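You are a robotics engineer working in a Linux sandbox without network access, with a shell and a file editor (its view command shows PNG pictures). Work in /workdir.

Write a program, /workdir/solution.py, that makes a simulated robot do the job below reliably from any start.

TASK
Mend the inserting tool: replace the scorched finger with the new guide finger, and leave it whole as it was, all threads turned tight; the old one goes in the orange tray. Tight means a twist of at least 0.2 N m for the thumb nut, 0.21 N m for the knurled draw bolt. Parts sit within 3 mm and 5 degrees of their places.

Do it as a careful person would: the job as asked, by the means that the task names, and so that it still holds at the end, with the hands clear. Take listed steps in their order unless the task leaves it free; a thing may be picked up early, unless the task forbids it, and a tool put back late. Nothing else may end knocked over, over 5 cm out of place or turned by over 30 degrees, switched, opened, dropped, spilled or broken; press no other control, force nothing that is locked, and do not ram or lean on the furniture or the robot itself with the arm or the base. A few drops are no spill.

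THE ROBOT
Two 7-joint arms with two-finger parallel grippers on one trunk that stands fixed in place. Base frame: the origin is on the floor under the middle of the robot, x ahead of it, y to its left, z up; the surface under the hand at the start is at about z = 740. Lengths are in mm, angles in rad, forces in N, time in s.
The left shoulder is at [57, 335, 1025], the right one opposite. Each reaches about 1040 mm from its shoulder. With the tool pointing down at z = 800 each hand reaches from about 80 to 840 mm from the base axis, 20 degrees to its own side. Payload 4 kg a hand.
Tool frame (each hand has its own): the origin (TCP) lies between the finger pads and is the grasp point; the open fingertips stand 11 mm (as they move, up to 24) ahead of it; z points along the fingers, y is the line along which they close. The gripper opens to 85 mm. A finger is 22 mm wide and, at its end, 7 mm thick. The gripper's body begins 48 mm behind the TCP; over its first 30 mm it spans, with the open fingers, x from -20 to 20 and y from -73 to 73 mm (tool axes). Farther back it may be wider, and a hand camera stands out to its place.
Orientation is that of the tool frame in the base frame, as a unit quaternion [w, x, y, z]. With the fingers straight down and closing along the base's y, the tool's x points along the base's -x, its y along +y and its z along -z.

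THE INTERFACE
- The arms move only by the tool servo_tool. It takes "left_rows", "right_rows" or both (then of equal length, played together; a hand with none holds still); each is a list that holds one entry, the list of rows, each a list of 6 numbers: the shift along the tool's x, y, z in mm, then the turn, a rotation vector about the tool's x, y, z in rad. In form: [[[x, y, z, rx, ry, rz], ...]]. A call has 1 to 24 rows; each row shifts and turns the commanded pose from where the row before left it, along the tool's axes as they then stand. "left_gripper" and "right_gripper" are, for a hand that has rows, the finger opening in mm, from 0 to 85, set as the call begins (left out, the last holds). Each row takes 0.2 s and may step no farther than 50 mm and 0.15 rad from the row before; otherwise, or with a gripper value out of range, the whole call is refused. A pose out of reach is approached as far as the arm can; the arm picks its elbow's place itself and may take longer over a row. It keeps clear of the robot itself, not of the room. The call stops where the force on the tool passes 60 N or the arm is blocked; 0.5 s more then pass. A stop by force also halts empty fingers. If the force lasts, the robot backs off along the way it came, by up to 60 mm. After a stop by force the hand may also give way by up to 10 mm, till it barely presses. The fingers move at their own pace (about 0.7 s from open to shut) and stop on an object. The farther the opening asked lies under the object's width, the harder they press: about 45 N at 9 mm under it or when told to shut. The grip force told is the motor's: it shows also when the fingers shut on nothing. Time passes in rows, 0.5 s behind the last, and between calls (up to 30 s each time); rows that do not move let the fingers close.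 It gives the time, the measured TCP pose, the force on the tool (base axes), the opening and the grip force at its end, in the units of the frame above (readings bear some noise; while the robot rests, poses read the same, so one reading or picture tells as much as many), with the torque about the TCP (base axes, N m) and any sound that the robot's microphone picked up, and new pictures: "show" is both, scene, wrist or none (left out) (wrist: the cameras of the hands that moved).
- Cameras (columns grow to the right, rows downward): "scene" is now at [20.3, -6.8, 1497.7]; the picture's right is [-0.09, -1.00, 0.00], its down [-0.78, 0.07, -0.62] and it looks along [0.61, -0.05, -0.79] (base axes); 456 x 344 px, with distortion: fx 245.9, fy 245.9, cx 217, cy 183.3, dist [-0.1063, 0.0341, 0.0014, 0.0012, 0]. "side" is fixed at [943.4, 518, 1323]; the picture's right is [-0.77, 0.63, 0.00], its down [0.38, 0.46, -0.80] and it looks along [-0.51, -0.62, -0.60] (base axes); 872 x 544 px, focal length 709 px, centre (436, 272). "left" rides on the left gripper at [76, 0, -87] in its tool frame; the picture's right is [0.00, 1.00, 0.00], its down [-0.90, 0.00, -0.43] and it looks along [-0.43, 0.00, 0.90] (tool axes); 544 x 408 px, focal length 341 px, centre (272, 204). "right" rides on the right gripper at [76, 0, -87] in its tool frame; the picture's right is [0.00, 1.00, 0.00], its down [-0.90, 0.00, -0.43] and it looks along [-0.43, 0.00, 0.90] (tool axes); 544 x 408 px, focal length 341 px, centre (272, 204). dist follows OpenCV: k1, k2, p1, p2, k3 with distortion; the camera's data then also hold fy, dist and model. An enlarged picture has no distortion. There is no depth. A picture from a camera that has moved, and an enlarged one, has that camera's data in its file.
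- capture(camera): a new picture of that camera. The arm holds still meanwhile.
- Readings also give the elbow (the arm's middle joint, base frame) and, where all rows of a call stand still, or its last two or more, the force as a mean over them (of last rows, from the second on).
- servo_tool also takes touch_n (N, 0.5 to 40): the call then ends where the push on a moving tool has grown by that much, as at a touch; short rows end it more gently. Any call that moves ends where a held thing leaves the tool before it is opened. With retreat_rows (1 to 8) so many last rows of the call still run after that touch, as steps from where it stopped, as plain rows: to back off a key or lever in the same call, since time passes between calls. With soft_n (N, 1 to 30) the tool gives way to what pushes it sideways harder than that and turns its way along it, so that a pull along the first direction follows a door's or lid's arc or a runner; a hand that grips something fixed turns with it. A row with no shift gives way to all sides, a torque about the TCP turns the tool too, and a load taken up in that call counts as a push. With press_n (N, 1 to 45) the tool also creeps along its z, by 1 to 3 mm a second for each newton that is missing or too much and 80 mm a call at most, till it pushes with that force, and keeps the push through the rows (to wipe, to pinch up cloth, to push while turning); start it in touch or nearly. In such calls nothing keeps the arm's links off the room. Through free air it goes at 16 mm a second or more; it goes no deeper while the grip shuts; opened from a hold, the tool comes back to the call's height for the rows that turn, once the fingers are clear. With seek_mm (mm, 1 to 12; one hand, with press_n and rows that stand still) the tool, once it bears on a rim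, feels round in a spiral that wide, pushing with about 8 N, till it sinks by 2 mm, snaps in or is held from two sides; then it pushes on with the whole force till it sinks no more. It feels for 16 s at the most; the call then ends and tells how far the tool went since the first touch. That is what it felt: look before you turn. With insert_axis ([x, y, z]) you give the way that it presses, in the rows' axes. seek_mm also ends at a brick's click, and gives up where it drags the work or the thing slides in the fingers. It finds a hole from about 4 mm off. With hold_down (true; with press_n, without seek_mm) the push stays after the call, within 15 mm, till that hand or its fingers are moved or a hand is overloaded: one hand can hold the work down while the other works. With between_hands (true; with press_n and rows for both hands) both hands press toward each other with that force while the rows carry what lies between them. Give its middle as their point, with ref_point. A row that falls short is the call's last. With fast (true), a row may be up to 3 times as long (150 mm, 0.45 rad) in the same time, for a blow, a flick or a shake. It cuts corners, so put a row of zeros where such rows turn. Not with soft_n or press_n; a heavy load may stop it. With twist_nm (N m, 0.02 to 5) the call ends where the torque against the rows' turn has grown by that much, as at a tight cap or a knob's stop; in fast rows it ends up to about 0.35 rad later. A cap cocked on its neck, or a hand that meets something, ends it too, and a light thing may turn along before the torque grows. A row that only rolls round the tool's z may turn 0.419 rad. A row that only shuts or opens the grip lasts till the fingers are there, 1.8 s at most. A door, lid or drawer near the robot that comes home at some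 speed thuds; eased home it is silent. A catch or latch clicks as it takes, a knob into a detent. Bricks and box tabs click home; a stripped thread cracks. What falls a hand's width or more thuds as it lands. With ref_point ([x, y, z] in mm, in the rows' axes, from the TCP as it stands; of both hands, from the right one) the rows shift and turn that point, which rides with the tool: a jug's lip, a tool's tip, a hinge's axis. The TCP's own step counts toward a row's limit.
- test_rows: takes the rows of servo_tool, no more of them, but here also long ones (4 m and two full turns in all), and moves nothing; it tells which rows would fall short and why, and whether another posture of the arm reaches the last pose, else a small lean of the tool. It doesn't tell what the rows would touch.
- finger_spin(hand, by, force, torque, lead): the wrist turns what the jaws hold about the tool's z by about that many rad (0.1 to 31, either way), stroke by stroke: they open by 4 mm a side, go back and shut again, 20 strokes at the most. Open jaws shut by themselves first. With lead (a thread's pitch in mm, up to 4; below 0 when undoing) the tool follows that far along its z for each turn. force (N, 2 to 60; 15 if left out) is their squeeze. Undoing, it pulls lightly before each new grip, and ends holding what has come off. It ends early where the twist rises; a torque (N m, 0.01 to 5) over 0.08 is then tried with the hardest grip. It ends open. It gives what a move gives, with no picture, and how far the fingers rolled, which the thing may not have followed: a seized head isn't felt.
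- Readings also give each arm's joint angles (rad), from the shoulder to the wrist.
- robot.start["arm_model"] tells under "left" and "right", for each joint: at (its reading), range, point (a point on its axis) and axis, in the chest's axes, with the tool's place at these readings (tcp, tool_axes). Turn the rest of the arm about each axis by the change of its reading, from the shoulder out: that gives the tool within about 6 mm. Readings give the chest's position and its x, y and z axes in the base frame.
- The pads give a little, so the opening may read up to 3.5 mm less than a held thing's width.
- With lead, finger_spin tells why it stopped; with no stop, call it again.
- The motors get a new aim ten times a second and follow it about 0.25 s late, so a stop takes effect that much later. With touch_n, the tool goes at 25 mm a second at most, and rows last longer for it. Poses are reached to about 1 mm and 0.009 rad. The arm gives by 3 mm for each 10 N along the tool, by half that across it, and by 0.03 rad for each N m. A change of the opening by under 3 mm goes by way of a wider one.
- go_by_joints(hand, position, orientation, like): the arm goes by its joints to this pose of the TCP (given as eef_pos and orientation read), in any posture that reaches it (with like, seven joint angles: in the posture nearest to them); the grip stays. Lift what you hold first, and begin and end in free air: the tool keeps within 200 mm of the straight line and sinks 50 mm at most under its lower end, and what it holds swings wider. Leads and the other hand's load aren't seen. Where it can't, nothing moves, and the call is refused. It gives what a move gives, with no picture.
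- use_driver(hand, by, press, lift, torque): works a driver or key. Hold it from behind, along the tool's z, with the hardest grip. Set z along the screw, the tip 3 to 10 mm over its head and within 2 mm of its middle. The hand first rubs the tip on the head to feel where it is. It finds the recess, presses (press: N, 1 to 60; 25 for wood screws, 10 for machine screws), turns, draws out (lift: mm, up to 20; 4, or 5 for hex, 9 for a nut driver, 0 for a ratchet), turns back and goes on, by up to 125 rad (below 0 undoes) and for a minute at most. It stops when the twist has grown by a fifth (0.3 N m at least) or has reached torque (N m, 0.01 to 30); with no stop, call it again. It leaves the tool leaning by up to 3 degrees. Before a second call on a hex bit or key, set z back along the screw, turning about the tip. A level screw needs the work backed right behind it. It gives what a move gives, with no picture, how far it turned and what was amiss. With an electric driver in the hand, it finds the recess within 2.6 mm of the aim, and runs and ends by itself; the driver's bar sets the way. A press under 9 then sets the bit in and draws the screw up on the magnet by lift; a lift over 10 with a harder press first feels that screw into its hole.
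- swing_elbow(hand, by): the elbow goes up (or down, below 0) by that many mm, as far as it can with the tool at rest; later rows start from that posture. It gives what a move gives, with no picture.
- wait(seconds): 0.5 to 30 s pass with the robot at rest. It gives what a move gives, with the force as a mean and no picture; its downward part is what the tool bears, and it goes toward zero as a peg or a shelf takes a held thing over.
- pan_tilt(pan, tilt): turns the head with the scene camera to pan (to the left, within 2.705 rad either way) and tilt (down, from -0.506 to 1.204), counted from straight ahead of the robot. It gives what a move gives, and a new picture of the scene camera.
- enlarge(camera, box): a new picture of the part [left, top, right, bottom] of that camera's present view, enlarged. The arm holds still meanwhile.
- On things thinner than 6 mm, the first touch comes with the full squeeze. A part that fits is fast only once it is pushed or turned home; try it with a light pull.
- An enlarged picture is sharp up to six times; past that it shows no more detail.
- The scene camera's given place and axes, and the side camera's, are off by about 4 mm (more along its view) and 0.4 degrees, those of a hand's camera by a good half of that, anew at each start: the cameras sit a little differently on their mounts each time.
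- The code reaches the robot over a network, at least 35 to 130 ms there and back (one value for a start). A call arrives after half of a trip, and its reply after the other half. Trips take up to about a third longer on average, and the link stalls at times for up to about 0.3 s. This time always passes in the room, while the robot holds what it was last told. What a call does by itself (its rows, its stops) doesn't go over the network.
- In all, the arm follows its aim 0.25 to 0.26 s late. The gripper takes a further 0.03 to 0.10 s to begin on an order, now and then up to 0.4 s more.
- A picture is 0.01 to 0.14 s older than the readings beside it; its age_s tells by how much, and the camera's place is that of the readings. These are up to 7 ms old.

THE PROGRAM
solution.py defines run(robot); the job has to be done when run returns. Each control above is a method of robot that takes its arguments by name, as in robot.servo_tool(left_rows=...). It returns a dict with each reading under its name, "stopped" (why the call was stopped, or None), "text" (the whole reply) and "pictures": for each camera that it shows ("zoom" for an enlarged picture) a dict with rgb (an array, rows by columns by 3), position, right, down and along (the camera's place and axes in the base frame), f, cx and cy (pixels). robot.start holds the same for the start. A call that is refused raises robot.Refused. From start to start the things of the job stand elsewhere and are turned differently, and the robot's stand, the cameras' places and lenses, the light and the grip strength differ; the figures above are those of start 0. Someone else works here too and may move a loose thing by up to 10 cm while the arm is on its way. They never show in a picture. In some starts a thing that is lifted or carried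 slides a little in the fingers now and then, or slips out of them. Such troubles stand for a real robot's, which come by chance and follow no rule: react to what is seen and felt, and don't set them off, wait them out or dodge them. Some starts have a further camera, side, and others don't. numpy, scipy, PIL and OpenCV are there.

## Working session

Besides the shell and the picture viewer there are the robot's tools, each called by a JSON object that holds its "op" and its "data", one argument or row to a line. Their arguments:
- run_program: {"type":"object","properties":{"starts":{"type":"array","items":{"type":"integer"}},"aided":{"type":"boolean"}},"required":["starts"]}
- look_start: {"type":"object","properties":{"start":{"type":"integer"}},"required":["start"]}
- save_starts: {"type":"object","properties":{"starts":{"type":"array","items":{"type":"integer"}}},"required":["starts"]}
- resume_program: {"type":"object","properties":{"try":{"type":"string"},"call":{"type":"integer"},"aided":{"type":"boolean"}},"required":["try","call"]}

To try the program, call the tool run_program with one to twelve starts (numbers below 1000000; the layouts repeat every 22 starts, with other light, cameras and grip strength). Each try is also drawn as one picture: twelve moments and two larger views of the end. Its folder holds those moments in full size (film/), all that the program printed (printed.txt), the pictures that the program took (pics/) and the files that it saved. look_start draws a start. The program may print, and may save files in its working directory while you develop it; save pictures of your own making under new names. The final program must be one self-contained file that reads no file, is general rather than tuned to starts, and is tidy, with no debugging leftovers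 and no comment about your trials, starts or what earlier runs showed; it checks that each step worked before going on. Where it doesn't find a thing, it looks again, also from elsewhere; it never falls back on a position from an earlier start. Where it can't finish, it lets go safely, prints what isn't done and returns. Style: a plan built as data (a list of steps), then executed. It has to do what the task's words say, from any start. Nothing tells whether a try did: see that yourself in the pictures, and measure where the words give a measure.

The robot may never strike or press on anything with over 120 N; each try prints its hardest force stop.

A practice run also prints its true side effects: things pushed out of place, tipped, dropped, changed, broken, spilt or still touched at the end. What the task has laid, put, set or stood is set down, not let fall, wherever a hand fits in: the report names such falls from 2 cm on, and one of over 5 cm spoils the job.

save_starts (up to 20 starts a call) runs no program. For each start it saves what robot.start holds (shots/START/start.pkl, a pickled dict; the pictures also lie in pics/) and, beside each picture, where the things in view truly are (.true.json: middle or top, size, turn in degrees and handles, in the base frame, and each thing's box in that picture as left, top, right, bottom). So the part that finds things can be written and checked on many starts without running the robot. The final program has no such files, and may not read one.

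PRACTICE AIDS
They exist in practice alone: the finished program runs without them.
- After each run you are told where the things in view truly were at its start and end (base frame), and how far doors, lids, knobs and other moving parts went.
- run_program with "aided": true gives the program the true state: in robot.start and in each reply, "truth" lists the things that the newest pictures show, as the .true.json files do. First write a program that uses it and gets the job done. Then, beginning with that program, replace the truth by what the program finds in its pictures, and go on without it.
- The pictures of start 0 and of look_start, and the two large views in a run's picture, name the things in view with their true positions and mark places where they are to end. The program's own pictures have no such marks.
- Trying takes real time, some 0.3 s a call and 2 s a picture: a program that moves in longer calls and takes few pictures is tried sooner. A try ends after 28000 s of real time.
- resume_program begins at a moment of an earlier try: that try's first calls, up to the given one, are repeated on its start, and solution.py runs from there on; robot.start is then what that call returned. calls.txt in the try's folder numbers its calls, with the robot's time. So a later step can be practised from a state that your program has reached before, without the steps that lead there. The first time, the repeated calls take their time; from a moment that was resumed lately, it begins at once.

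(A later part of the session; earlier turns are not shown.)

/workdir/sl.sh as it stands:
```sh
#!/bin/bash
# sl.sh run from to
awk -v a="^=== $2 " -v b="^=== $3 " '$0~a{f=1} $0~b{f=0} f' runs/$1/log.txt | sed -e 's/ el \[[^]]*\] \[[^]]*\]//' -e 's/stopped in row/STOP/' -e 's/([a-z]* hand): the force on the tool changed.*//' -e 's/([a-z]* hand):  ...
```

{"op": "run_program", "data": {
  "starts": [66,67,68,69,70,71,72,73,74,75],
  "aided": true
}}

```text
start 66: the program ran to its end; ended at 620 s after 311 calls; force stops 0; side effects: none; picture: runs/051_start66/film.png
truly, at the start (base frame, mm): guide finger middle [605.0, 80.0, 797.0], turned -90.0 degrees; guide finger middle [622.0, 90.0, 797.0], turned -30.0 degrees; guide finger middle [665.0, -110.0, 783.0], turned -90.0 degrees; guide finger middle [588.0, 90.0, 797.0], turned -150.0 degrees; clamp ring middle [605.0, 100.0, 784.0], turned -90.0 degrees; bronze stripper middle [605.0, 100.0, 814.0], turned -90.0 degrees; guide cap middle [605.0, 100.0, 839.0], turned -90.0 degrees; thumb nut middle [605.0, 162.0, 798.0], turned -90.0 degrees; thumb nut middle [605.0, 38.0, 799.0], turned -90.0 degrees; knurled draw bolt middle [605.0, 100.0, 818.0], turned -90.0 degrees; scorched finger middle [588.0, 110.0, 797.0], turned 150.0 degrees; orange tray top [564.0, -111.0, 744.0], turned -5.0 degrees; orange tray middle [564.0, -111.0, 755.0], turned -5.0 degrees; inserting tool leaflet middle [814.0, 69.0, 873.0], turned -83.0 degrees
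truly, at the end (base frame, mm): guide finger middle [605.0, 80.0, 797.0], turned -90.0 degrees; guide finger middle [622.0, 90.0, 797.0], turned -30.0 degrees; guide finger middle [623.0, 110.0, 797.0], turned 30.0 degrees; guide finger middle [605.0, 120.0, 797.0], turned 90.0 degrees; guide finger middle [665.0, -110.0, 783.0], turned -90.0 degrees; guide finger middle [588.0, 90.0, 797.0], turned -150.0 degrees; clamp ring middle [605.0, 100.0, 784.0], turned -90.0 degrees; bronze stripper middle [590.0, 226.0, 776.0], turned 19.0 degrees; guide cap middle [443.0, 48.0, 750.0], turned -90.0 degrees; thumb nut middle [605.0, 162.0, 798.0], turned -90.0 degrees; thumb nut middle [513.0, 74.0, 753.0], turned -117.0 degrees; knurled draw bolt middle [499.0, 230.0, 749.0], turned 159.0 degrees; scorched finger middle [588.0, 110.0, 797.0], turned 150.0 degrees; orange tray top [564.0, -113.0, 744.0], turned -4.0 degrees
TEST drop stripper at r 82
the stripper slipped out of the hand; trying again
TEST drop first nut at r 79
the first nut slipped out of the hand; trying again
the fingers did not find the first nut; trying again
the fingers did not find the first nut; trying again
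the fingers did not find the first nut; trying again
the fingers did not find the first nut; trying again
the fingers did not find the first nut; trying again
the fingers did not find the first nut; trying again
the fingers did not find the first nut; trying again
the fingers did not find the first nut; trying again
FAILED step 7 bring ['first nut', 'table'] call 308: Trouble the first nut could not be brought to the table

start 67: the program ran to its end; ended at 481 s after 242 calls; force stops 0; side effects: none; picture: runs/051_start67/film.png
truly, at the start (base frame, mm): guide finger middle [555.0, 30.0, 797.0], turned -90.0 degrees; guide finger middle [572.0, 40.0, 797.0], turned -30.0 degrees; guide finger middle [572.0, 60.0, 797.0], turned 30.0 degrees; guide finger middle [555.0, 70.0, 797.0], turned 90.0 degrees; guide finger middle [615.0, -160.0, 783.0], turned -90.0 degrees; guide finger middle [538.0, 40.0, 797.0], turned -150.0 degrees; clamp ring middle [555.0, 50.0, 784.0], turned -90.0 degrees; bronze stripper middle [555.0, 50.0, 814.0], turned -90.0 degrees; guide cap middle [555.0, 50.0, 839.0], turned -90.0 degrees; thumb nut middle [555.0, 112.0, 798.0], turned -90.0 degrees; thumb nut middle [555.0, -12.0, 799.0], turned -90.0 degrees; knurled draw bolt middle [555.0, 50.0, 818.0], turned -90.0 degrees; scorched finger middle [538.0, 60.0, 797.0], turned 150.0 degrees; orange tray top [500.0, -93.0, 744.0], turned -10.0 degrees; orange tray middle [500.0, -93.0, 755.0], turned -10.0 degrees; inserting tool leaflet middle [776.0, 27.0, 873.0], turned -78.0 degrees
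truly, at the end (base frame, mm): guide finger middle [555.0, 30.0, 797.0], turned -90.0 degrees; guide finger middle [572.0, 40.0, 797.0], turned -30.0 degrees; guide finger middle [572.0, 60.0, 797.0], turned 30.0 degrees; guide finger middle [555.0, 71.0, 797.0], turned 90.0 degrees; guide finger middle [538.0, 40.0, 797.0], turned -150.0 degrees; clamp ring middle [555.0, 50.0, 784.0], turned -90.0 degrees; bronze stripper middle [422.0, 83.0, 753.0], turned 172.0 degrees; guide cap middle [382.0, 68.0, 750.0], turned -91.0 degrees; thumb nut middle [555.0, 112.0, 798.0], turned -90.0 degrees; thumb nut middle [532.0, -11.0, 762.0], turned 126.0 degrees; knurled draw bolt middle [472.0, 206.0, 749.0], turned 149.0 degrees; scorched finger middle [538.0, 60.0, 797.0], turned 150.0 degrees; orange tray top [500.0, -93.0, 744.0], turned -10.0 degrees; through screw middle [515.0, 607.0, 784.0], turned -90.0 degrees; through screw middle [515.0, 633.0, 784.0], turned -90.0 degrees; cross screwdriver middle [420.0, 740.0, 755.0], turned 86.0 degrees
TEST drop stripper at r 59
the stripper slipped out of the hand; trying again
TEST drop first nut at r 67
the first nut slipped out of the hand; trying again
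NOTFOUND first nut
FAILED step 7 bring ['first nut', 'table'] call 239: Trouble the first nut is nowhere to be seen

start 68: the program ran to its end; ended at 279 s after 149 calls; force stops 0; side effects: none; picture: runs/051_start68/film.png
truly, at the start (base frame, mm): guide finger middle [455.0, 630.0, 797.0], turned -90.0 degrees; guide finger middle [472.0, 640.0, 797.0], turned -30.0 degrees; guide finger middle [515.0, 440.0, 783.0], turned -90.0 degrees; guide finger middle [438.0, 640.0, 797.0], turned -150.0 degrees; clamp ring middle [455.0, 650.0, 784.0], turned -90.0 degrees; bronze stripper middle [455.0, 650.0, 814.0], turned -90.0 degrees; guide cap middle [455.0, 650.0, 839.0], turned -90.0 degrees; thumb nut middle [455.0, 712.0, 798.0], turned -90.0 degrees; thumb nut middle [455.0, 588.0, 799.0], turned -90.0 degrees; knurled draw bolt middle [455.0, 650.0, 818.0], turned -90.0 degrees; scorched finger middle [438.0, 660.0, 797.0], turned 150.0 degrees; orange tray top [385.0, 330.0, 744.0], turned -90.0 degrees; orange tray middle [385.0, 330.0, 755.0], turned -90.0 degrees; inserting tool leaflet middle [722.0, 699.0, 873.0], turned -96.0 degrees
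truly, at the end (base frame, mm): guide finger middle [455.0, 630.0, 797.0], turned -90.0 degrees; guide finger middle [473.0, 640.0, 797.0], turned -30.0 degrees; guide finger middle [473.0, 660.0, 797.0], turned 30.0 degrees; guide finger middle [455.0, 670.0, 797.0], turned 90.0 degrees; guide finger middle [515.0, 440.0, 783.0], turned -90.0 degrees; guide finger middle [437.0, 640.0, 797.0], turned -150.0 degrees; clamp ring middle [455.0, 650.0, 784.0], turned -90.0 degrees; bronze stripper middle [394.0, 659.0, 790.0], turned -86.0 degrees; guide cap middle [323.0, 774.0, 750.0], turned -90.0 degrees; thumb nut middle [455.0, 712.0, 798.0], turned -90.0 degrees; thumb nut middle [455.0, 588.0, 799.0], turned -90.0 degrees; knurled draw bolt middle [441.0, 831.0, 749.0], turned -119.0 degrees; scorched finger middle [437.0, 660.0, 797.0], turned 150.0 degrees; orange tray top [385.0, 330.0, 744.0], turned -90.0 degrees; orange tray middle [385.0, 330.0, 755.0], turned -90.0 degrees
TEST drop stripper at r 62
the stripper slipped out of the hand; trying again
NOTFOUND stripper
FAILED step 5 bring ['stripper', 'table'] call 146: Trouble the stripper is nowhere to be seen

start 69: the program ran to its end; ended at 268 s after 141 calls; force stops 0; side effects: none; picture: runs/051_start69/film.png
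truly, at the start (base frame, mm): guide finger middle [455.0, 630.0, 797.0], turned -90.0 degrees; guide finger middle [472.0, 640.0, 797.0], turned -30.0 degrees; guide finger middle [515.0, 440.0, 783.0], turned -90.0 degrees; guide finger middle [438.0, 640.0, 797.0], turned -150.0 degrees; clamp ring middle [455.0, 650.0, 784.0], turned -90.0 degrees; bronze stripper middle [455.0, 650.0, 814.0], turned -90.0 degrees; guide cap middle [455.0, 650.0, 839.0], turned -90.0 degrees; thumb nut middle [455.0, 712.0, 798.0], turned -90.0 degrees; thumb nut middle [455.0, 588.0, 799.0], turned -90.0 degrees; knurled draw bolt middle [455.0, 650.0, 818.0], turned -90.0 degrees; orange tray top [385.0, 330.0, 744.0], turned -90.0 degrees; inserting tool leaflet middle [656.0, 640.0, 873.0], turned -89.0 degrees; orange tray middle [385.0, 330.0, 755.0], turned -90.0 degrees
truly, at the end (base frame, mm): guide finger middle [455.0, 630.0, 797.0], turned -90.0 degrees; guide finger middle [473.0, 660.0, 797.0], turned 30.0 degrees; guide finger middle [455.0, 670.0, 797.0], turned 90.0 degrees; guide finger middle [515.0, 440.0, 783.0], turned -90.0 degrees; guide finger middle [437.0, 640.0, 797.0], turned -150.0 degrees; clamp ring middle [455.0, 650.0, 784.0], turned -90.0 degrees; bronze stripper middle [449.0, 585.0, 843.0], turned -92.0 degrees; guide cap middle [402.0, 832.0, 750.0], turned -90.0 degrees; thumb nut middle [455.0, 712.0, 798.0], turned -90.0 degrees; knurled draw bolt middle [300.0, 715.0, 749.0], turned -179.0 degrees; scorched finger middle [437.0, 660.0, 797.0], turned 150.0 degrees; orange tray top [385.0, 330.0, 744.0], turned -90.0 degrees; orange tray middle [385.0, 330.0, 755.0], turned -90.0 degrees
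TEST drop stripper at r 66
the stripper slipped out of the hand; trying again
NOTFOUND stripper
FAILED step 5 bring ['stripper', 'table'] call 138: Trouble the stripper is nowhere to be seen

start 70: the program ran to its end; ended at 652 s after 309 calls; force stops 0; side effects: it bolt on the floor; picture: runs/051_start70/film.png
truly, at the start (base frame, mm): guide finger middle [696.0, 53.0, 797.0], turned -135.0 degrees; guide finger middle [730.0, 62.0, 797.0], turned -15.0 degrees; guide finger middle [725.0, 81.0, 797.0], turned 45.0 degrees; guide finger middle [605.0, -124.0, 783.0], turned -135.0 degrees; guide finger middle [691.0, 72.0, 797.0], turned 165.0 degrees; clamp ring middle [711.0, 67.0, 784.0], turned -135.0 degrees; bronze stripper middle [711.0, 67.0, 814.0], turned -135.0 degrees; guide cap middle [711.0, 67.0, 839.0], turned -135.0 degrees; thumb nut middle [755.0, 111.0, 798.0], turned -135.0 degrees; thumb nut middle [667.0, 23.0, 799.0], turned -135.0 degrees; knurled draw bolt middle [711.0, 67.0, 818.0], turned -135.0 degrees; scorched finger middle [705.0, 86.0, 797.0], turned 105.0 degrees; orange tray top [435.0, -110.0, 744.0], turned -135.0 degrees; orange tray middle [435.0, -110.0, 755.0], turned -135.0 degrees
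truly, at the end (base frame, mm): 
TEST drop stripper at r 57
the stripper slipped out of the hand; trying again
TEST drop first nut at r 79
the first nut slipped out of the hand; trying again
TEST drop second nut at r 71
the second nut slipped out of the hand; trying again
NOTFOUND second nut
FAILED step 9 bring ['second nut', 'table'] call 306: Trouble the second nut is nowhere to be seen

start 71: the program ran to its end; ended at 282 s after 137 calls; force stops 0; side effects: none; picture: runs/051_start71/film.png
truly, at the start (base frame, mm): guide finger middle [730.0, 62.0, 797.0], turned -15.0 degrees; guide finger middle [725.0, 81.0, 797.0], turned 45.0 degrees; guide finger middle [605.0, -124.0, 783.0], turned -135.0 degrees; guide finger middle [691.0, 72.0, 797.0], turned 165.0 degrees; clamp ring middle [711.0, 67.0, 784.0], turned -135.0 degrees; bronze stripper middle [711.0, 67.0, 814.0], turned -135.0 degrees; guide cap middle [711.0, 67.0, 839.0], turned -135.0 degrees; thumb nut middle [755.0, 111.0, 798.0], turned -135.0 degrees; thumb nut middle [667.0, 23.0, 799.0], turned -135.0 degrees; knurled draw bolt middle [711.0, 67.0, 818.0], turned -135.0 degrees; scorched finger middle [705.0, 86.0, 797.0], turned 105.0 degrees; orange tray top [435.0, -110.0, 744.0], turned -135.0 degrees; orange tray middle [435.0, -110.0, 755.0], turned -135.0 degrees
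truly, at the end (base frame, mm): guide finger middle [696.0, 53.0, 797.0], turned -135.0 degrees; guide finger middle [716.0, 47.0, 797.0], turned -75.0 degrees; guide finger middle [730.0, 62.0, 797.0], turned -15.0 degrees; guide finger middle [725.0, 81.0, 797.0], turned 45.0 degrees; guide finger middle [605.0, -124.0, 783.0], turned -135.0 degrees; guide finger middle [691.0, 72.0, 797.0], turned 165.0 degrees; clamp ring middle [711.0, 67.0, 784.0], turned -135.0 degrees; bronze stripper middle [625.0, 79.0, 761.0], turned -69.0 degrees; guide cap middle [701.0, 244.0, 750.0], turned -135.0 degrees; thumb nut middle [755.0, 111.0, 798.0], turned -135.0 degrees; thumb nut middle [667.0, 23.0, 799.0], turned -135.0 degrees; knurled draw bolt middle [583.0, 161.0, 749.0], turned 136.0 degrees; scorched finger middle [705.0, 87.0, 797.0], turned 105.0 degrees; orange tray top [435.0, -110.0, 744.0], turned -135.0 degrees
TEST drop stripper at r 51
the stripper slipped out of the hand; trying again
NOTFOUND stripper
FAILED step 5 bring ['stripper', 'table'] call 134: Trouble the stripper is nowhere to be seen

start 72: the program ran to its end; ended at 638 s after 324 calls; force stops 0; side effects: none; picture: runs/051_start72/film.png
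truly, at the start (base frame, mm): guide finger middle [505.0, 80.0, 797.0], turned -90.0 degrees; guide finger middle [522.0, 90.0, 797.0], turned -30.0 degrees; guide finger middle [522.0, 110.0, 797.0], turned 30.0 degrees; guide finger middle [505.0, 120.0, 797.0], turned 90.0 degrees; guide finger middle [565.0, -110.0, 783.0], turned -90.0 degrees; guide finger middle [488.0, 90.0, 797.0], turned -150.0 degrees; clamp ring middle [505.0, 100.0, 784.0], turned -90.0 degrees; bronze stripper middle [505.0, 100.0, 814.0], turned -90.0 degrees; guide cap middle [505.0, 100.0, 839.0], turned -90.0 degrees; thumb nut middle [505.0, 162.0, 798.0], turned -90.0 degrees; thumb nut middle [505.0, 38.0, 799.0], turned -90.0 degrees; knurled draw bolt middle [505.0, 100.0, 818.0], turned -90.0 degrees; scorched finger middle [488.0, 110.0, 797.0], turned 150.0 degrees; orange tray top [476.0, -119.0, 744.0], turned -175.0 degrees; orange tray middle [476.0, -119.0, 755.0], turned -175.0 degrees; inserting tool leaflet middle [741.0, -18.0, 873.0], turned -74.0 degrees
truly, at the end (base frame, mm): guide finger middle [565.0, -110.0, 783.0], turned -90.0 degrees; guide finger middle [486.0, 90.0, 798.0], turned -150.0 degrees; clamp ring middle [509.0, 138.0, 809.0], turned -109.0 degrees; bronze stripper middle [587.0, 349.0, 776.0], turned -100.0 degrees; guide cap middle [367.0, 9.0, 750.0], turned -90.0 degrees; thumb nut middle [504.0, 222.0, 748.0], turned -140.0 degrees; thumb nut middle [380.0, -68.0, 748.0], turned 14.0 degrees; knurled draw bolt middle [466.0, 270.0, 749.0], turned 147.0 degrees; scorched finger middle [486.0, 111.0, 797.0], turned 150.0 degrees; orange tray top [477.0, -130.0, 744.0], turned -170.0 degrees; cross screwdriver middle [370.0, 790.0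, 755.0], turned 86.0 degrees
TEST drop stripper at r 78
the stripper slipped out of the hand; trying again
TEST drop first nut at r 64
MOVED orange tray [476.0, -119.0, 755.0] [477.0, -130.0, 755.0] by call 171
the first nut slipped out of the hand; trying again
the fingers did not find the first nut; trying again
the fingers did not find the first nut; trying again
TEST drop second nut at r 69
the second nut slipped out of the hand; trying again
TEST drop clamp ring at r 35
the clamp ring slipped out of the hand; trying again
NOTFOUND clamp ring
FAILED step 10 bring ['clamp ring', 'table'] call 321: Trouble the clamp ring is nowhere to be seen

start 73: the program ran to its end; ended at 503 s after 243 calls; force stops 0; side effects: none; picture: runs/051_start73/film.png
truly, at the start (base frame, mm): guide finger middle [655.0, 30.0, 797.0], turned -90.0 degrees; guide finger middle [672.0, 40.0, 797.0], turned -30.0 degrees; guide finger middle [672.0, 60.0, 797.0], turned 30.0 degrees; guide finger middle [655.0, 70.0, 797.0], turned 90.0 degrees; guide finger middle [715.0, -160.0, 783.0], turned -90.0 degrees; guide finger middle [638.0, 40.0, 797.0], turned -150.0 degrees; clamp ring middle [655.0, 50.0, 784.0], turned -90.0 degrees; bronze stripper middle [655.0, 50.0, 814.0], turned -90.0 degrees; guide cap middle [655.0, 50.0, 839.0], turned -90.0 degrees; thumb nut middle [655.0, 112.0, 798.0], turned -90.0 degrees; thumb nut middle [655.0, -12.0, 799.0], turned -90.0 degrees; knurled draw bolt middle [655.0, 50.0, 818.0], turned -90.0 degrees; scorched finger middle [638.0, 60.0, 797.0], turned 150.0 degrees; orange tray top [582.0, -88.0, 744.0], turned -21.0 degrees; orange tray middle [582.0, -88.0, 755.0], turned -21.0 degrees
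truly, at the end (base frame, mm): guide finger middle [655.0, 30.0, 797.0], turned -90.0 degrees; guide finger middle [672.0, 40.0, 797.0], turned -30.0 degrees; guide finger middle [673.0, 60.0, 797.0], turned 30.0 degrees; guide finger middle [655.0, 70.0, 797.0], turned 90.0 degrees; guide finger middle [715.0, -160.0, 783.0], turned -90.0 degrees; guide finger middle [638.0, 40.0, 797.0], turned -150.0 degrees; clamp ring middle [655.0, 50.0, 784.0], turned -90.0 degrees; bronze stripper middle [499.0, 56.0, 776.0], turned -90.0 degrees; guide cap middle [679.0, 235.0, 750.0], turned -90.0 degrees; thumb nut middle [655.0, 112.0, 798.0], turned -90.0 degrees; thumb nut middle [629.0, -20.0, 762.0], turned 108.0 degrees; knurled draw bolt middle [535.0, 177.0, 749.0], turned 161.0 degrees; scorched finger middle [638.0, 60.0, 797.0], turned 150.0 degrees; orange tray top [582.0, -88.0, 744.0], turned -21.0 degrees
TEST drop stripper at r 62
the stripper slipped out of the hand; trying again
TEST drop first nut at r 70
the first nut slipped out of the hand; trying again
NOTFOUND first nut
FAILED step 7 bring ['first nut', 'table'] call 240: Trouble the first nut is nowhere to be seen

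start 74: the program ran to its end; ended at 610 s after 303 calls; force stops 0; side effects: none; picture: runs/051_start74/film.png
truly, at the start (base frame, mm): guide finger middle [605.0, -20.0, 797.0], turned -90.0 degrees; guide finger middle [622.0, -10.0, 797.0], turned -30.0 degrees; guide finger middle [622.0, 10.0, 797.0], turned 30.0 degrees; guide finger middle [605.0, 20.0, 797.0], turned 90.0 degrees; guide finger middle [665.0, -210.0, 783.0], turned -90.0 degrees; guide finger middle [588.0, -10.0, 797.0], turned -150.0 degrees; clamp ring middle [605.0, 0.0, 784.0], turned -90.0 degrees; bronze stripper middle [605.0, 0.0, 814.0], turned -90.0 degrees; guide cap middle [605.0, 0.0, 839.0], turned -90.0 degrees; thumb nut middle [605.0, 62.0, 798.0], turned -90.0 degrees; thumb nut middle [605.0, -62.0, 799.0], turned -90.0 degrees; knurled draw bolt middle [605.0, 0.0, 818.0], turned -90.0 degrees; scorched finger middle [588.0, 10.0, 797.0], turned 150.0 degrees; orange tray top [578.0, -187.0, 744.0], turned 83.0 degrees; orange tray middle [578.0, -187.0, 755.0], turned 83.0 degrees; through screw middle [565.0, 557.0, 784.0], turned -90.0 degrees
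truly, at the end (base frame, mm): guide finger middle [605.0, -20.0, 797.0], turned -90.0 degrees; guide finger middle [623.0, -10.0, 797.0], turned -30.0 degrees; guide finger middle [623.0, 10.0, 797.0], turned 30.0 degrees; guide finger middle [605.0, 20.0, 797.0], turned 90.0 degrees; guide finger middle [588.0, -10.0, 797.0], turned -150.0 degrees; clamp ring middle [680.0, 178.0, 746.0], turned -29.0 degrees; bronze stripper middle [444.0, 61.0, 776.0], turned -64.0 degrees; guide cap middle [445.0, -39.0, 750.0], turned -90.0 degrees; thumb nut middle [614.0, 255.0, 748.0], turned 112.0 degrees; thumb nut middle [464.0, -133.0, 748.0], turned 104.0 degrees; knurled draw bolt middle [485.0, 156.0, 749.0], turned -144.0 degrees; scorched finger middle [588.0, 10.0, 797.0], turned 150.0 degrees; orange tray top [578.0, -187.0, 744.0], turned 83.0 degrees; inserting tool leaflet middle [846.0, -93.0, 873.0], turned -104.0 degrees; orange tray middle [578.0, -187.0, 755.0], turned 83.0 degrees
TEST drop stripper at r 80
the stripper slipped out of the hand; trying again
TEST drop first nut at r 75
the first nut slipped out of the hand; trying again
TEST drop second nut at r 78
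the second nut slipped out of the hand; trying again
TEST drop clamp ring at r 82
the clamp ring slipped out of the hand; trying again
done 610.0 303 {'draw bolt': 28, 'first nut': 41, 'second nut': 41}

start 75: the program ran to its end; ended at 612 s after 285 calls; force stops 0; side effects: it nut on the floor; picture: runs/051_start75/film.png
truly, at the start (base frame, mm): guide finger middle [696.0, 53.0, 797.0], turned -135.0 degrees; guide finger middle [716.0, 48.0, 797.0], turned -75.0 degrees; guide finger middle [605.0, -124.0, 783.0], turned -135.0 degrees; guide finger middle [691.0, 72.0, 797.0], turned 165.0 degrees; clamp ring middle [711.0, 67.0, 784.0], turned -135.0 degrees; bronze stripper middle [711.0, 67.0, 814.0], turned -135.0 degrees; guide cap middle [711.0, 67.0, 839.0], turned -135.0 degrees; thumb nut middle [755.0, 111.0, 798.0], turned -135.0 degrees; thumb nut middle [667.0, 23.0, 799.0], turned -135.0 degrees; knurled draw bolt middle [711.0, 67.0, 818.0], turned -135.0 degrees; scorched finger middle [705.0, 86.0, 797.0], turned 105.0 degrees; orange tray top [435.0, -110.0, 744.0], turned -135.0 degrees; orange tray middle [435.0, -110.0, 755.0], turned -135.0 degrees
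truly, at the end (base frame, mm): guide finger middle [697.0, 53.0, 797.0], turned -135.0 degrees; guide finger middle [716.0, 48.0, 797.0], turned -75.0 degrees; guide finger middle [730.0, 62.0, 797.0], turned -15.0 degrees; guide finger middle [725.0, 81.0, 797.0], turned 45.0 degrees; guide finger middle [605.0, -124.0, 783.0], turned -135.0 degrees; guide finger middle [691.0, 72.0, 797.0], turned 165.0 degrees; clamp ring middle [711.0, 67.0, 784.0], turned -136.0 degrees; bronze stripper middle [610.0, 203.0, 776.0], turned -20.0 degrees; guide cap middle [710.0, 244.0, 750.0], turned -135.0 degrees; thumb nut middle [1199.0, 741.0, 13.0], turned -180.0 degrees; thumb nut middle [503.0, -64.0, 748.0], turned -127.0 degrees; knurled draw bolt middle [532.0, 61.0, 749.0], turned 166.0 degrees; scorched finger middle [706.0, 86.0, 797.0], turned 105.0 degrees; orange tray top [435.0, -110.0, 744.0], turned -135.0 degrees
TEST drop stripper at r 50
the stripper slipped out of the hand; trying again
TEST drop first nut at r 67
the first nut slipped out of the hand; trying again
TEST drop second nut at r 78
the second nut slipped out of the hand; trying again
NOTFOUND second nut
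FAILED step 9 bring ['second nut', 'table'] call 282: Trouble the second nut is nowhere to be seen
```

```bash
cd /workdir; for n in 66 67 68 69 70 71 72 73 74 75; do echo "== $n"; grep "TEST\|> recover\|> located\|> from_two\|> study\|NOTF\|did not" runs/051_start$n/log.txt | cut -c1-170 | grep -v "located draw\|located guide" | head -${N:-22}; done
```

```text
== 66
!! TEST drop stripper at r 82
> recover stripper lost TRUE-belief [  -4.6   44.9 -127.5] at [590.0, 226.0, 776.0] yaw 19.0 (belief 90) tilt 0 (belief 0)
> study stripper [590.3 227.  774.9] tilt 0
> from_two_sides 0.57 [590.2 227.1 740.3] tilt 0 
> located stripper table [590.2 227.1 740.3] TRUE-belief [-0.2 -1.1  0.2] at [590.0, 226.0, 776.0] yaw 19.0 (belief 0) tilt 0 (belief 0) 7s
!! TEST drop first nut at r 79
> recover first nut lost TRUE-belief [ -72.5   49.1 -105.6] at [513.0, 74.0, 753.0] yaw -117.0 (belief 67) tilt 90 (belief 0)
> study first nut [512.8  75.5 751.5] tilt 90
> from_two_sides 0.45 [520.2  70.7 752.3] tilt 90 
> located first nut flange [520.2  70.7 752.3] TRUE-belief [ 0.4 -0.6  0.7] at [513.0, 74.0, 753.0] yaw -117.0 (belief -29) tilt 90 (belief 90) 7s
!! the fingers did not find the first nut; trying again
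> study first nut [513.1  75.1 751.5] tilt 90
> from_two_sides 0.40 [520.3  70.7 752.4] tilt 90 
> study first nut [674.1 113.7 751.5] tilt 90
> from_two_sides 0.09 [661.2 100.5 751.5] tilt 90 
> located first nut flange [520.3  70.7 752.4] TRUE-belief [ 0.1 -0.9  0.6] at [513.0, 74.0, 753.0] yaw -117.0 (belief -21) tilt 90 (belief 90) 13s
!! the fingers did not find the first nut; trying again
> study first nut [513.2  75.3 751.5] tilt 90
> from_two_sides 0.45 [520.3  70.8 752.4] tilt 90 
> located first nut flange [520.3  70.8 752.4] TRUE-belief [ 0.  -1.1  0.6] at [513.0, 74.0, 753.0] yaw -117.0 (belief -29) tilt 90 (belief 90) 8s
!! the fingers did not find the first nut; trying again
> study first nut [512.9  75.1 751.5] tilt 90
== 67
!! TEST drop stripper at r 59
> recover stripper lost TRUE-belief [ -94.6   -8.5 -160.3] at [422.0, 83.0, 753.0] yaw 172.0 (belief 113) tilt 99 (belief 0)
> study stripper [421.6  82.2 751.3] tilt 98
> from_two_sides 0.50 [428.8 115.4 757.9] tilt 98 
> located stripper table [428.8 115.4 757.9] TRUE-belief [0.6 2.  0.1] at [422.0, 83.0, 753.0] yaw 172.0 (belief 78) tilt 99 (belief 98) 17s
!! TEST drop first nut at r 67
> recover first nut lost TRUE-belief [ -0.7   0.9 -94.4] at [532.0, -11.0, 762.0] yaw 126.0 (belief 75) tilt 0 (belief 0)
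> study first nut [577.6 -21.8 750.6] tilt 90
> from_two_sides 0.21 [562.3 -16.1 752.1] tilt 90 
> study first nut [554.8 -61.7 750.6] tilt 90
> from_two_sides 0.09 [550.9 -62.8 757. ] tilt 180 
> study first nut [537.3 -15.9 750.6] tilt 90
> from_two_sides 0.08 [535.    2.3 752.2] tilt 0 
> study first nut [603.2 102.5 750.6] tilt 90
> from_two_sides 0.12 [588.1  98.4 750.6] tilt 90 
> study first nut [518.7  85.6 750.6] tilt 90
> from_two_sides 0.12 [513.3 107.8 750.6] tilt 90 
> study first nut [536.4   9.5 750.6] tilt 90
> from_two_sides 0.11 [535.3   6.6 752.1] tilt 90 
> study first nut [306.9  -5.3 750.6] tilt 90
> from_two_sides 0.00 [329.7   2.2 750.6] tilt 90 
> study first nut [306.8 -86.1 750.6] tilt 90
== 68
!! TEST drop stripper at r 62
> recover stripper lost TRUE-belief [   2.4   -0.  -117. ] at [394.0, 659.0, 790.0] yaw -86.0 (belief 90) tilt 0 (belief 0)
> study stripper [402.3 668.  775.7] tilt 0
> from_two_sides 0.10 [393.6 667.9 753.8] tilt 0 
> study stripper [417.1 676.7 753. ] tilt 98
> from_two_sides 0.12 [390.9 644.8 771.7] tilt 98 
> study stripper [651.1 814.  753. ] tilt 98
> from_two_sides 0.18 [659.  845.2 771.7] tilt 98 
> study stripper [403.  635.8 753. ] tilt 98
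> from_two_sides 0.11 [384.3 648.7 740.2] tilt 0 
> study stripper [379.7 677.3 753. ] tilt 98
> from_two_sides 0.15 [390.  669.2 753.8] tilt 0 
> study stripper [649.8 801.4 753. ] tilt 98
> from_two_sides 0.13 [639.8 771.9 771.7] tilt 98 
> study stripper [398.  649.1 775.7] tilt 0
> from_two_sides 0.16 [395.8 661.1 753.8] tilt 0 
!! NOTFOUND stripper
> located stripper none TRUE-belief [   2.4   -0.  -117. ] at [394.0, 659.0, 790.0] yaw -86.0 (belief 90) tilt 0 (belief 0)
== 69
!! TEST drop stripper at r 66
> recover stripper lost TRUE-belief [  0.2  -0.6 -61.7] at [449.0, 585.0, 843.0] yaw -92.0 (belief 90) tilt 0 (belief 0)
> study stripper [441.1 575.8 751.5] tilt 98
> from_two_sides 0.11 [451.7 545.2 770.2] tilt 98 
> study stripper [406.5 641.4 751.5] tilt 98
> from_two_sides 0.10 [438.  592.1 770.2] tilt 98 
> study stripper [496.3 608.5 751.5] tilt 98
> from_two_sides 0.07 [470.9 568.2 756.6] tilt 98 
> study stripper [577.8 563.8 751.5] tilt 98
> from_two_sides 0.14 [574.9 571.5 770.2] tilt 98 
!! NOTFOUND stripper
> located stripper none TRUE-belief [  0.2  -0.6 -61.7] at [449.0, 585.0, 843.0] yaw -92.0 (belief 90) tilt 0 (belief 0)
== 70
!! TEST drop stripper at r 57
> recover stripper lost TRUE-belief [-131.6   75.8 -160.5] at [525.0, 123.0, 753.0] yaw -167.0 (belief 45) tilt 99 (belief 0)
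> study stripper [506.6 123.6 751.7] tilt 98
> from_two_sides 0.64 [504.4  88.2 756.7] tilt 98 
> located stripper table [504.4  88.2 756.7] TRUE-belief [18.1 -0.2  1.3] at [525.0, 123.0, 753.0] yaw -167.0 (belief -94) tilt 99 (belief 98) 8s
!! TEST drop first nut at r 79
> recover first nut lost TRUE-belief [ 17.4   7.2 -58. ] at [667.0, 23.0, 799.0] yaw -135.0 (belief 22) tilt 0 (belief 0)
> study first nut [455.6   0.7 751. ] tilt 90
> from_two_sides 0.44 [462.6  -4.2 751.5] tilt 88 
> study first nut [692.   -5.7 751. ] tilt 90
> from_two_sides 0.14 [692.6 -12.5 753.3] tilt 90 
> located first nut table [462.6  -4.2 751.5] TRUE-belief [211.4  22.3  47.2] at [667.0, 23.0, 799.0] yaw -135.0 (belief 152) tilt 0 (belief 88) 14s
!! TEST drop second nut at r 71
> recover second nut lost TRUE-belief [ 26.7 -48.3 -89.3] at [667.0, 23.0, 799.0] yaw -135.0 (belief -15) tilt 0 (belief 1)
> study second nut [634.5  61.6 751. ] tilt 90
> from_two_sides 0.22 [638.5  77.1 738.9] tilt 0 
> study second nut [683.1 137.8 751. ] tilt 90
> from_two_sides 0.03 [694.  130.2 738.9] tilt 0 
> study second nut [761.5  77.7 751. ] tilt 90
> from_two_sides 0.07 [766.7  77.5 764.7] tilt 90 
> study second nut [649.3  23.2 751. ] tilt 90
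> from_two_sides 0.11 [642.1  24.4 751. ] tilt 90 
== 71
!! TEST drop stripper at r 51
> recover stripper lost TRUE-belief [ -36.3   26.4 -147.2] at [625.0, 79.0, 761.0] yaw -69.0 (belief 45) tilt 112 (belief 0)
> study stripper [619.   80.1 752.6] tilt 98
> from_two_sides 0.23 [657.4  77.5 757.7] tilt 98 
> study stripper [910.6  23.3 752.6] tilt 98
> from_two_sides 0.17 [926.8  45.2 771.3] tilt 98 
> study stripper [696.5 145.5 752.6] tilt 98
> from_two_sides 0.10 [724.  156.  757.7] tilt 98 
> study stripper [717.8 -10.4 752.6] tilt 98
> from_two_sides 0.06 [671.1  17.2 757.6] tilt 98 
> study stripper [658.2  10.5 752.6] tilt 98
> from_two_sides 0.10 [687.4  19.2 739.8] tilt 0 
!! NOTFOUND stripper
> located stripper none TRUE-belief [ -36.3   26.4 -147.2] at [625.0, 79.0, 761.0] yaw -69.0 (belief 45) tilt 112 (belief 0)
== 72
!! TEST drop stripper at r 78
> recover stripper lost TRUE-belief [  -0.2   -0.9 -118.2] at [536.0, 171.0, 790.0] yaw -100.0 (belief 90) tilt 0 (belief 0)
> study stripper [638.   48.2 751.9] tilt 98
> from_two_sides 0.18 [621.4  97.5 758.7] tilt 98 
> study stripper [541.6 173.2 774.6] tilt 0
> from_two_sides 0.46 [535.7 171.6 752.8] tilt 0 
> located stripper flange [535.7 171.6 752.8] TRUE-belief [ 0.3 -0.6  1.7] at [536.0, 171.0, 790.0] yaw -100.0 (belief -0) tilt 0 (belief 0) 19s
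!! TEST drop first nut at r 64
> recover first nut lost TRUE-belief [  2.3 125.9 -59.1] at [505.0, 162.0, 798.0] yaw -90.0 (belief 83) tilt 0 (belief 0)
!! the fingers did not find the first nut; trying again
!! the fingers did not find the first nut; trying again
> study first nut [382.7 -63.5 751.2] tilt 90
> from_two_sides 0.53 [379.8 -67.5 757.8] tilt 180 
> located first nut table [379.8 -67.5 757.8] TRUE-belief [ 0.2 -0.5 -1.3] at [380.0, -68.0, 748.0] yaw 14.0 (belief 180) tilt 180 (belief 180) 11s
!! TEST drop second nut at r 69
> recover second nut lost TRUE-belief [  -5.6   24.4 -103.4] at [499.0, 194.0, 755.0] yaw -104.0 (belief 83) tilt 138 (belief 0)
> study second nut [498.7 195.8 751.2] tilt 90
> from_two_sides 0.35 [496.6 193.7 741.5] tilt 11 
> study second nut [523.6  30.  751.2] tilt 90
> from_two_sides 0.09 [499.1  42.3 751.2] tilt 90 
> study second nut [560.2 149.5 751.2] tilt 90
> from_two_sides 0.08 [532.9 152.6 739.1] tilt 0 
== 73
!! TEST drop stripper at r 62
> recover stripper lost TRUE-belief [   0.7   -0.7 -117. ] at [592.0, 53.0, 790.0] yaw -90.0 (belief 90) tilt 0 (belief 0)
> study stripper [596.8  52.3 774.8] tilt 0
> from_two_sides 0.48 [591.7  52.6 753.1] tilt 0 
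> located stripper flange [591.7  52.6 753.1] TRUE-belief [0.3 0.4 1.4] at [592.0, 53.0, 790.0] yaw -90.0 (belief -0) tilt 0 (belief 0) 15s
!! TEST drop first nut at r 70
> recover first nut lost TRUE-belief [  0.3  -2.6 -96. ] at [629.0, -20.0, 762.0] yaw 108.0 (belief 75) tilt 0 (belief 0)
> study first nut [676.3 -22.7 751.4] tilt 90
> from_two_sides 0.15 [665.4 -15.6 752.5] tilt 90 
> study first nut [640.4 -69.8 751.4] tilt 90
> from_two_sides 0.19 [631.7 -70.9 751.4] tilt 90 
> study first nut [706.8  97.8 751.4] tilt 90
> from_two_sides 0.12 [712.8  95.8 751.4] tilt 90 
> study first nut [592.3  -5.  751.4] tilt 90
> from_two_sides 0.12 [617.7 -13.3 765.1] tilt 90 
> study first nut [643.7 123.2 751.4] tilt 90
> from_two_sides 0.12 [660.5 109.5 751.4] tilt 90 
> study first nut [639.3   5.1 751.4] tilt 90
> from_two_sides 0.17 [639.5  -9.8 765.1] tilt 90 
> study first nut [666.6 105.8 751.4] tilt 90
> from_two_sides 0.13 [680.1  97.6 751.5] tilt 90 
> study first nut [556.8 -32.6 751.4] tilt 90
== 74
!! TEST drop stripper at r 80
> recover stripper lost TRUE-belief [  -1.4    0.3 -124. ] at [532.0, 31.0, 790.0] yaw -64.0 (belief 116) tilt 0 (belief 0)
> study stripper [532.6  31.1 773.2] tilt 0
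> from_two_sides 0.51 [533.4  29.5 751.5] tilt 0 
> located stripper flange [533.4  29.5 751.5] TRUE-belief [-1.4  1.5  3. ] at [532.0, 31.0, 790.0] yaw -64.0 (belief -0) tilt 0 (belief 0) 9s
!! TEST drop first nut at r 75
> recover first nut lost TRUE-belief [  15.8  -21.3 -106.3] at [606.0, -95.0, 751.0] yaw 104.0 (belief 83) tilt 27 (belief 0)
> study first nut [629.7  66.7 749.8] tilt 90
> from_two_sides 0.13 [624.1  61.7 749.8] tilt 90 
> study first nut [629.4 -45.3 749.8] tilt 90
> from_two_sides 0.07 [627.1 -52.2 751.4] tilt 0 
> study first nut [ 626.1 -148.1  749.8] tilt 90
> from_two_sides 0.10 [ 626.7 -137.8  749.8] tilt 90 
> study first nut [606.8 -99.5 749.8] tilt 90
> from_two_sides 0.39 [607.2 -98.4 737.7] tilt 0 
> located first nut flange [607.2 -98.4 737.7] TRUE-belief [-1.2  3.4  4.8] at [606.0, -95.0, 751.0] yaw 104.0 (belief 0) tilt 27 (belief 0) 30s
!! TEST drop second nut at r 78
> recover second nut lost TRUE-belief [   8.5  177.7 -108.2] at [614.0, 255.0, 748.0] yaw 112.0 (belief 82) tilt 0 (belief 0)
> study second nut [615.8 250.  749.8] tilt 90
> from_two_sides 0.63 [615.4 253.1 739.6] tilt 0 
> located second nut table [615.4 253.1 739.6] TRUE-belief [-1.4  1.9 -0.1] at [614.0, 255.0, 748.0] yaw 112.0 (belief -0) tilt 0 (belief 0) 7s
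!! TEST drop clamp ring at r 82
== 75
!! TEST drop stripper at r 50
> recover stripper lost TRUE-belief [ -41.7   43.3 -146.3] at [638.0, 147.0, 761.0] yaw -147.0 (belief 45) tilt 112 (belief 0)
> study stripper [636.9 145.8 752.6] tilt 98
> from_two_sides 0.50 [654.2 118.1 774.5] tilt 114 
> located stripper flange [654.2 118.1 774.5] TRUE-belief [0.3 0.9 0.8] at [638.0, 147.0, 761.0] yaw -147.0 (belief -58) tilt 112 (belief 114) 6s
!! TEST drop first nut at r 67
> recover first nut lost TRUE-belief [ 94.1  92.  -62.2] at [755.0, 111.0, 798.0] yaw -135.0 (belief 38) tilt 0 (belief 0)
> study first nut [505.8 -65.  752. ] tilt 90
> from_two_sides 0.47 [503.4 -65.  759.3] tilt 180 
> located first nut table [503.4 -65.  759.3] TRUE-belief [-0.4  1.  -2.8] at [503.0, -64.0, 748.0] yaw -127.0 (belief -180) tilt 180 (belief 180) 8s
!! TEST drop second nut at r 78
> recover second nut lost TRUE-belief [-251.2 -192.8 -110.4] at [503.0, -64.0, 748.0] yaw -127.0 (belief 40) tilt 180 (belief 0)
> study second nut [676.  109.2 752. ] tilt 90
> from_two_sides 0.05 [677.8 116.8 756.9] tilt 180 
> study second nut [648.  109.4 752. ] tilt 90
> from_two_sides 0.07 [652.5 127.4 752. ] tilt 90 
> study second nut [735.4 108.  752. ] tilt 90
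> from_two_sides 0.07 [742.7 104.9 770.5] tilt 180 
> study second nut [673.8 127.6 752. ] tilt 90
> from_two_sides 0.06 [688.6 129.6 752. ] tilt 90 
> study second nut [690.5  27.2 752. ] tilt 90
> from_two_sides 0.09 [682.2  26.3 765.6] tilt 90 
```

```bash
cd /workdir; for n in 67 73 70 71; do echo $n; awk '/TEST drop/{buf=""} {buf=buf"\n"$0} END{print buf}' runs/051_start$n/log.txt | grep "capture" | head -4 | tr '\n' ' '; echo; done; cat pc.py vw.py
```

```text
67
  #166 capture side None   #170 capture left None   #172 capture left None   #174 capture left None 
73
  #178 capture side None   #182 capture left None   #184 capture left None   #186 capture left None 
70
  #224 capture side None   #228 capture left None   #230 capture left None   #232 capture left None 
71
  #94 capture side None   #98 capture left None   #100 capture left None   #102 capture left None 
import re,glob
def pic(run,call):
    L=re.findall(r'#(\d+) (?:capture|enlarge) (\w+)',open(f'/workdir/runs/{run}/log.txt').read())
    cam=dict(L)[str(call)];k=[int(n) for n,c in L if c==cam].index(call)
    return sorted(f for f in glob.glob(f'/workdir/runs/{run}/pics/*_{cam}.png') if '/000_' not in f)[k]
if __name__=='__main__':
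    import sys;from mont import mont
    fs=[pic(a.split(':')[0],int(n)) for a in sys.argv[2:] for n in a.split(':')[1].split(',')]
    mont(fs,'/workdir/v/a.png',int(sys.argv[1]),1)
"""helpers: view(run,call) with the run's calibration"""
from vlib import *
from pc import pic
import pickle,re
def cal(run):
    S=pickle.load(open(f'runs/{run}/states.pkl','rb'));return S[max(S)][2]
def view(run,n):
    f=pic(run,n);m,t,s=cal(run)['arms'][int('right' in f)]
    v=hide_hand(View(load(f),t));v.remount(m,s);return v
def marks(v,kind,p,Q,scale=3,crop=600,reach=2):
    pts,n=v.outline(kind.shape,p,Q);px=v.pixel(pts@Q.T+p);off,w=v.edges(px,n,reach)
    im=cv2.resize((v.rgb[:,:,::-1]*255).astype(np.uint8),None,fx=scale,fy=scale,interpolation=cv2.INTER_CUBIC)
    for q,o,k in zip((px+.5)*scale-.5,off,w):cv2.circle(im,(int(round(q[0])),int(round(q[1]))),2,(0,int(255*k*(abs(o)<1.2)),int(255*(1-k*(abs(o)<1.2)))),-1)
    c=(v.pixel(p+Q@kind.middle)+.5)*scale
    return cv2.getRectSubPix(im,(crop,crop),(float(c[0]),float(c[1])))
```

```bash
cd /workdir; python3 pc.py 3 051_start67:170,172 051_start73:182 051_start70:228,230 051_start71:98; ./sl.sh 051_start66 7 8 200 | sed -n 28,62p
```

```text
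> choose first nut flange->table left exact False gripyaw 180 tilt 108 off [-18.2   0.    4.6] to [466.8 120.6 751.5] yaw 121 tilt 90 posture [114.8   1.3  -0.2] [196.6   1.1   0.1] 1.7s gaps 0.8 4.5
  #176 capture side None
> take first nut flange TRUE-belief [ 0.4 -0.6  0.7] at [513.0, 74.0, 753.0] yaw -117.0 (belief -29) tilt 90 (belief 90)
  #177 [370.0] l rows=15 gripp=38.0: [515.7  73.1 804.6] lean [-16.    8.1] y-28 F [-1.   0.   0.2] T 0.0 op 37.4 0 j7 0.2
  #178 [372.0] l rows=7 touch=5: [515.4  72.4 779.1] lean [-16.    8.1] y-28 F [0.6 0.6 0.5] T 0.01 op 37.4 0 j7 0.2 STOP 7 
  #179 [372.8] l rows=1 gripp=38.0: [515.5  72.5 779.1] lean [-16.    8.1] y-28 F [-0.5 -0.3  0.7] T 0.03 op 37.4 0 j7 0.2
  #180 [374.0] l rows=3: [516.4  73.  814.7] lean [-15.5   8.1] y-28 F [0.1 0.4 0.2] T 0.0 op 37.4 0 j7 0.2
!! the fingers did not find the first nut; trying again
  #181 [377.1] l rows=12 gripp=85.0: [519.4 116.6 913.6] lean [ -2.9 -17.9] y-100 F [-0.4  0.4  0.5] T 0.0 op 85.3 0 j7 1.7
  #182 capture left None
> sighting 0.55 [520.5  70.9 751.5] tilt 90 (match 0.69)
> sighting 0.09 [528.3 122.9 751.5] tilt 90 (match 0.67)
> sighting 0.17 [587.  180.6 751.5] tilt 90 (match 0.64)
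> sighting 0.27 [676.9 105.7 751.5] tilt 90 (match 0.64)
> study first nut [513.1  75.1 751.5] tilt 90
  #183 [379.6] l rows=5 gripp=85.0: [522.1  90.3 868. ] lean [-0.   0.3] y-120 F [-0.6 -0.6 -0.1] T -0.02 op 85.3 0 j7 1.7
  #184 capture left None
  #185 [384.5] l rows=20 gripp=85.0: [496.7  69.3 869.3] lean [ 0.1 -0.1] y20 F [ 0.3 -0.9 -0.2] T 0.01 op 85.3 0 j7 -0.4
  #186 capture left None
> from_two_sides 0.40 [520.3  70.7 752.4] tilt 90 
> study first nut [674.1 113.7 751.5] tilt 90
  #187 [386.5] l rows=5 gripp=85.0: [659.8 103.2 868.5] lean [-0.2 -0.2] y40 F [0.5 0.8 0. ] T 0.0 op 85.3 0 j7 -0.7
  #188 capture left None
  #189 [391.4] l rows=20 gripp=85.0: [678.2 131.5 868.2] lean [0.1 0.1] y-100 F [-0.2 -0.1  0. ] T 0.0 op 85.3 0 j7 1.6
  #190 capture left None
> from_two_sides 0.09 [661.2 100.5 751.5] tilt 90 
  #191 [393.6] l rows=6 gripp=85.0: [ 518.7  116.1 1013. ] lean [ -3.1 -18.4] y-100 F [-1.3  0.1 -0.5] T 0.01 op 85.3 0 j7 1.7
  #192 capture left None
> sighting 0.59 [520.3  70.6 751.5] tilt 90 (match 0.72)
> sighting 0.08 [537.9 107.1 751.5] tilt 90 (match 0.69)
> sighting 0.16 [600.   61.7 751.5] tilt 90 (match 0.69)
> sighting 0.06 [668.8 109.1 751.5] tilt 90 (match 0.64)
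> located first nut flange [520.3  70.7 752.4] TRUE-belief [ 0.1 -0.9  0.6] at [513.0, 74.0, 753.0] yaw -117.0 (belief -21) tilt 90 (belief 90) 13s
> choose first nut flange->table left exact False gripyaw 180 tilt 72 off [-18.2   0.   16.4] to [455.8 122.6 751.5] yaw 39 tilt 90 posture [317.1   0.4  -1.1] [231.3   0.8   2.1] 2.0s gaps 0.2 4.5
> choose first nut flange->table left exact False gripyaw 180 tilt 72 off [-18.2   0.   16.4] to [455.8 122.6 751.5] yaw 39 tilt 90 posture [317.1   0.4  -1.1] [231.3   0.8   2.1] 2.0s gaps 0.2 4.5
```

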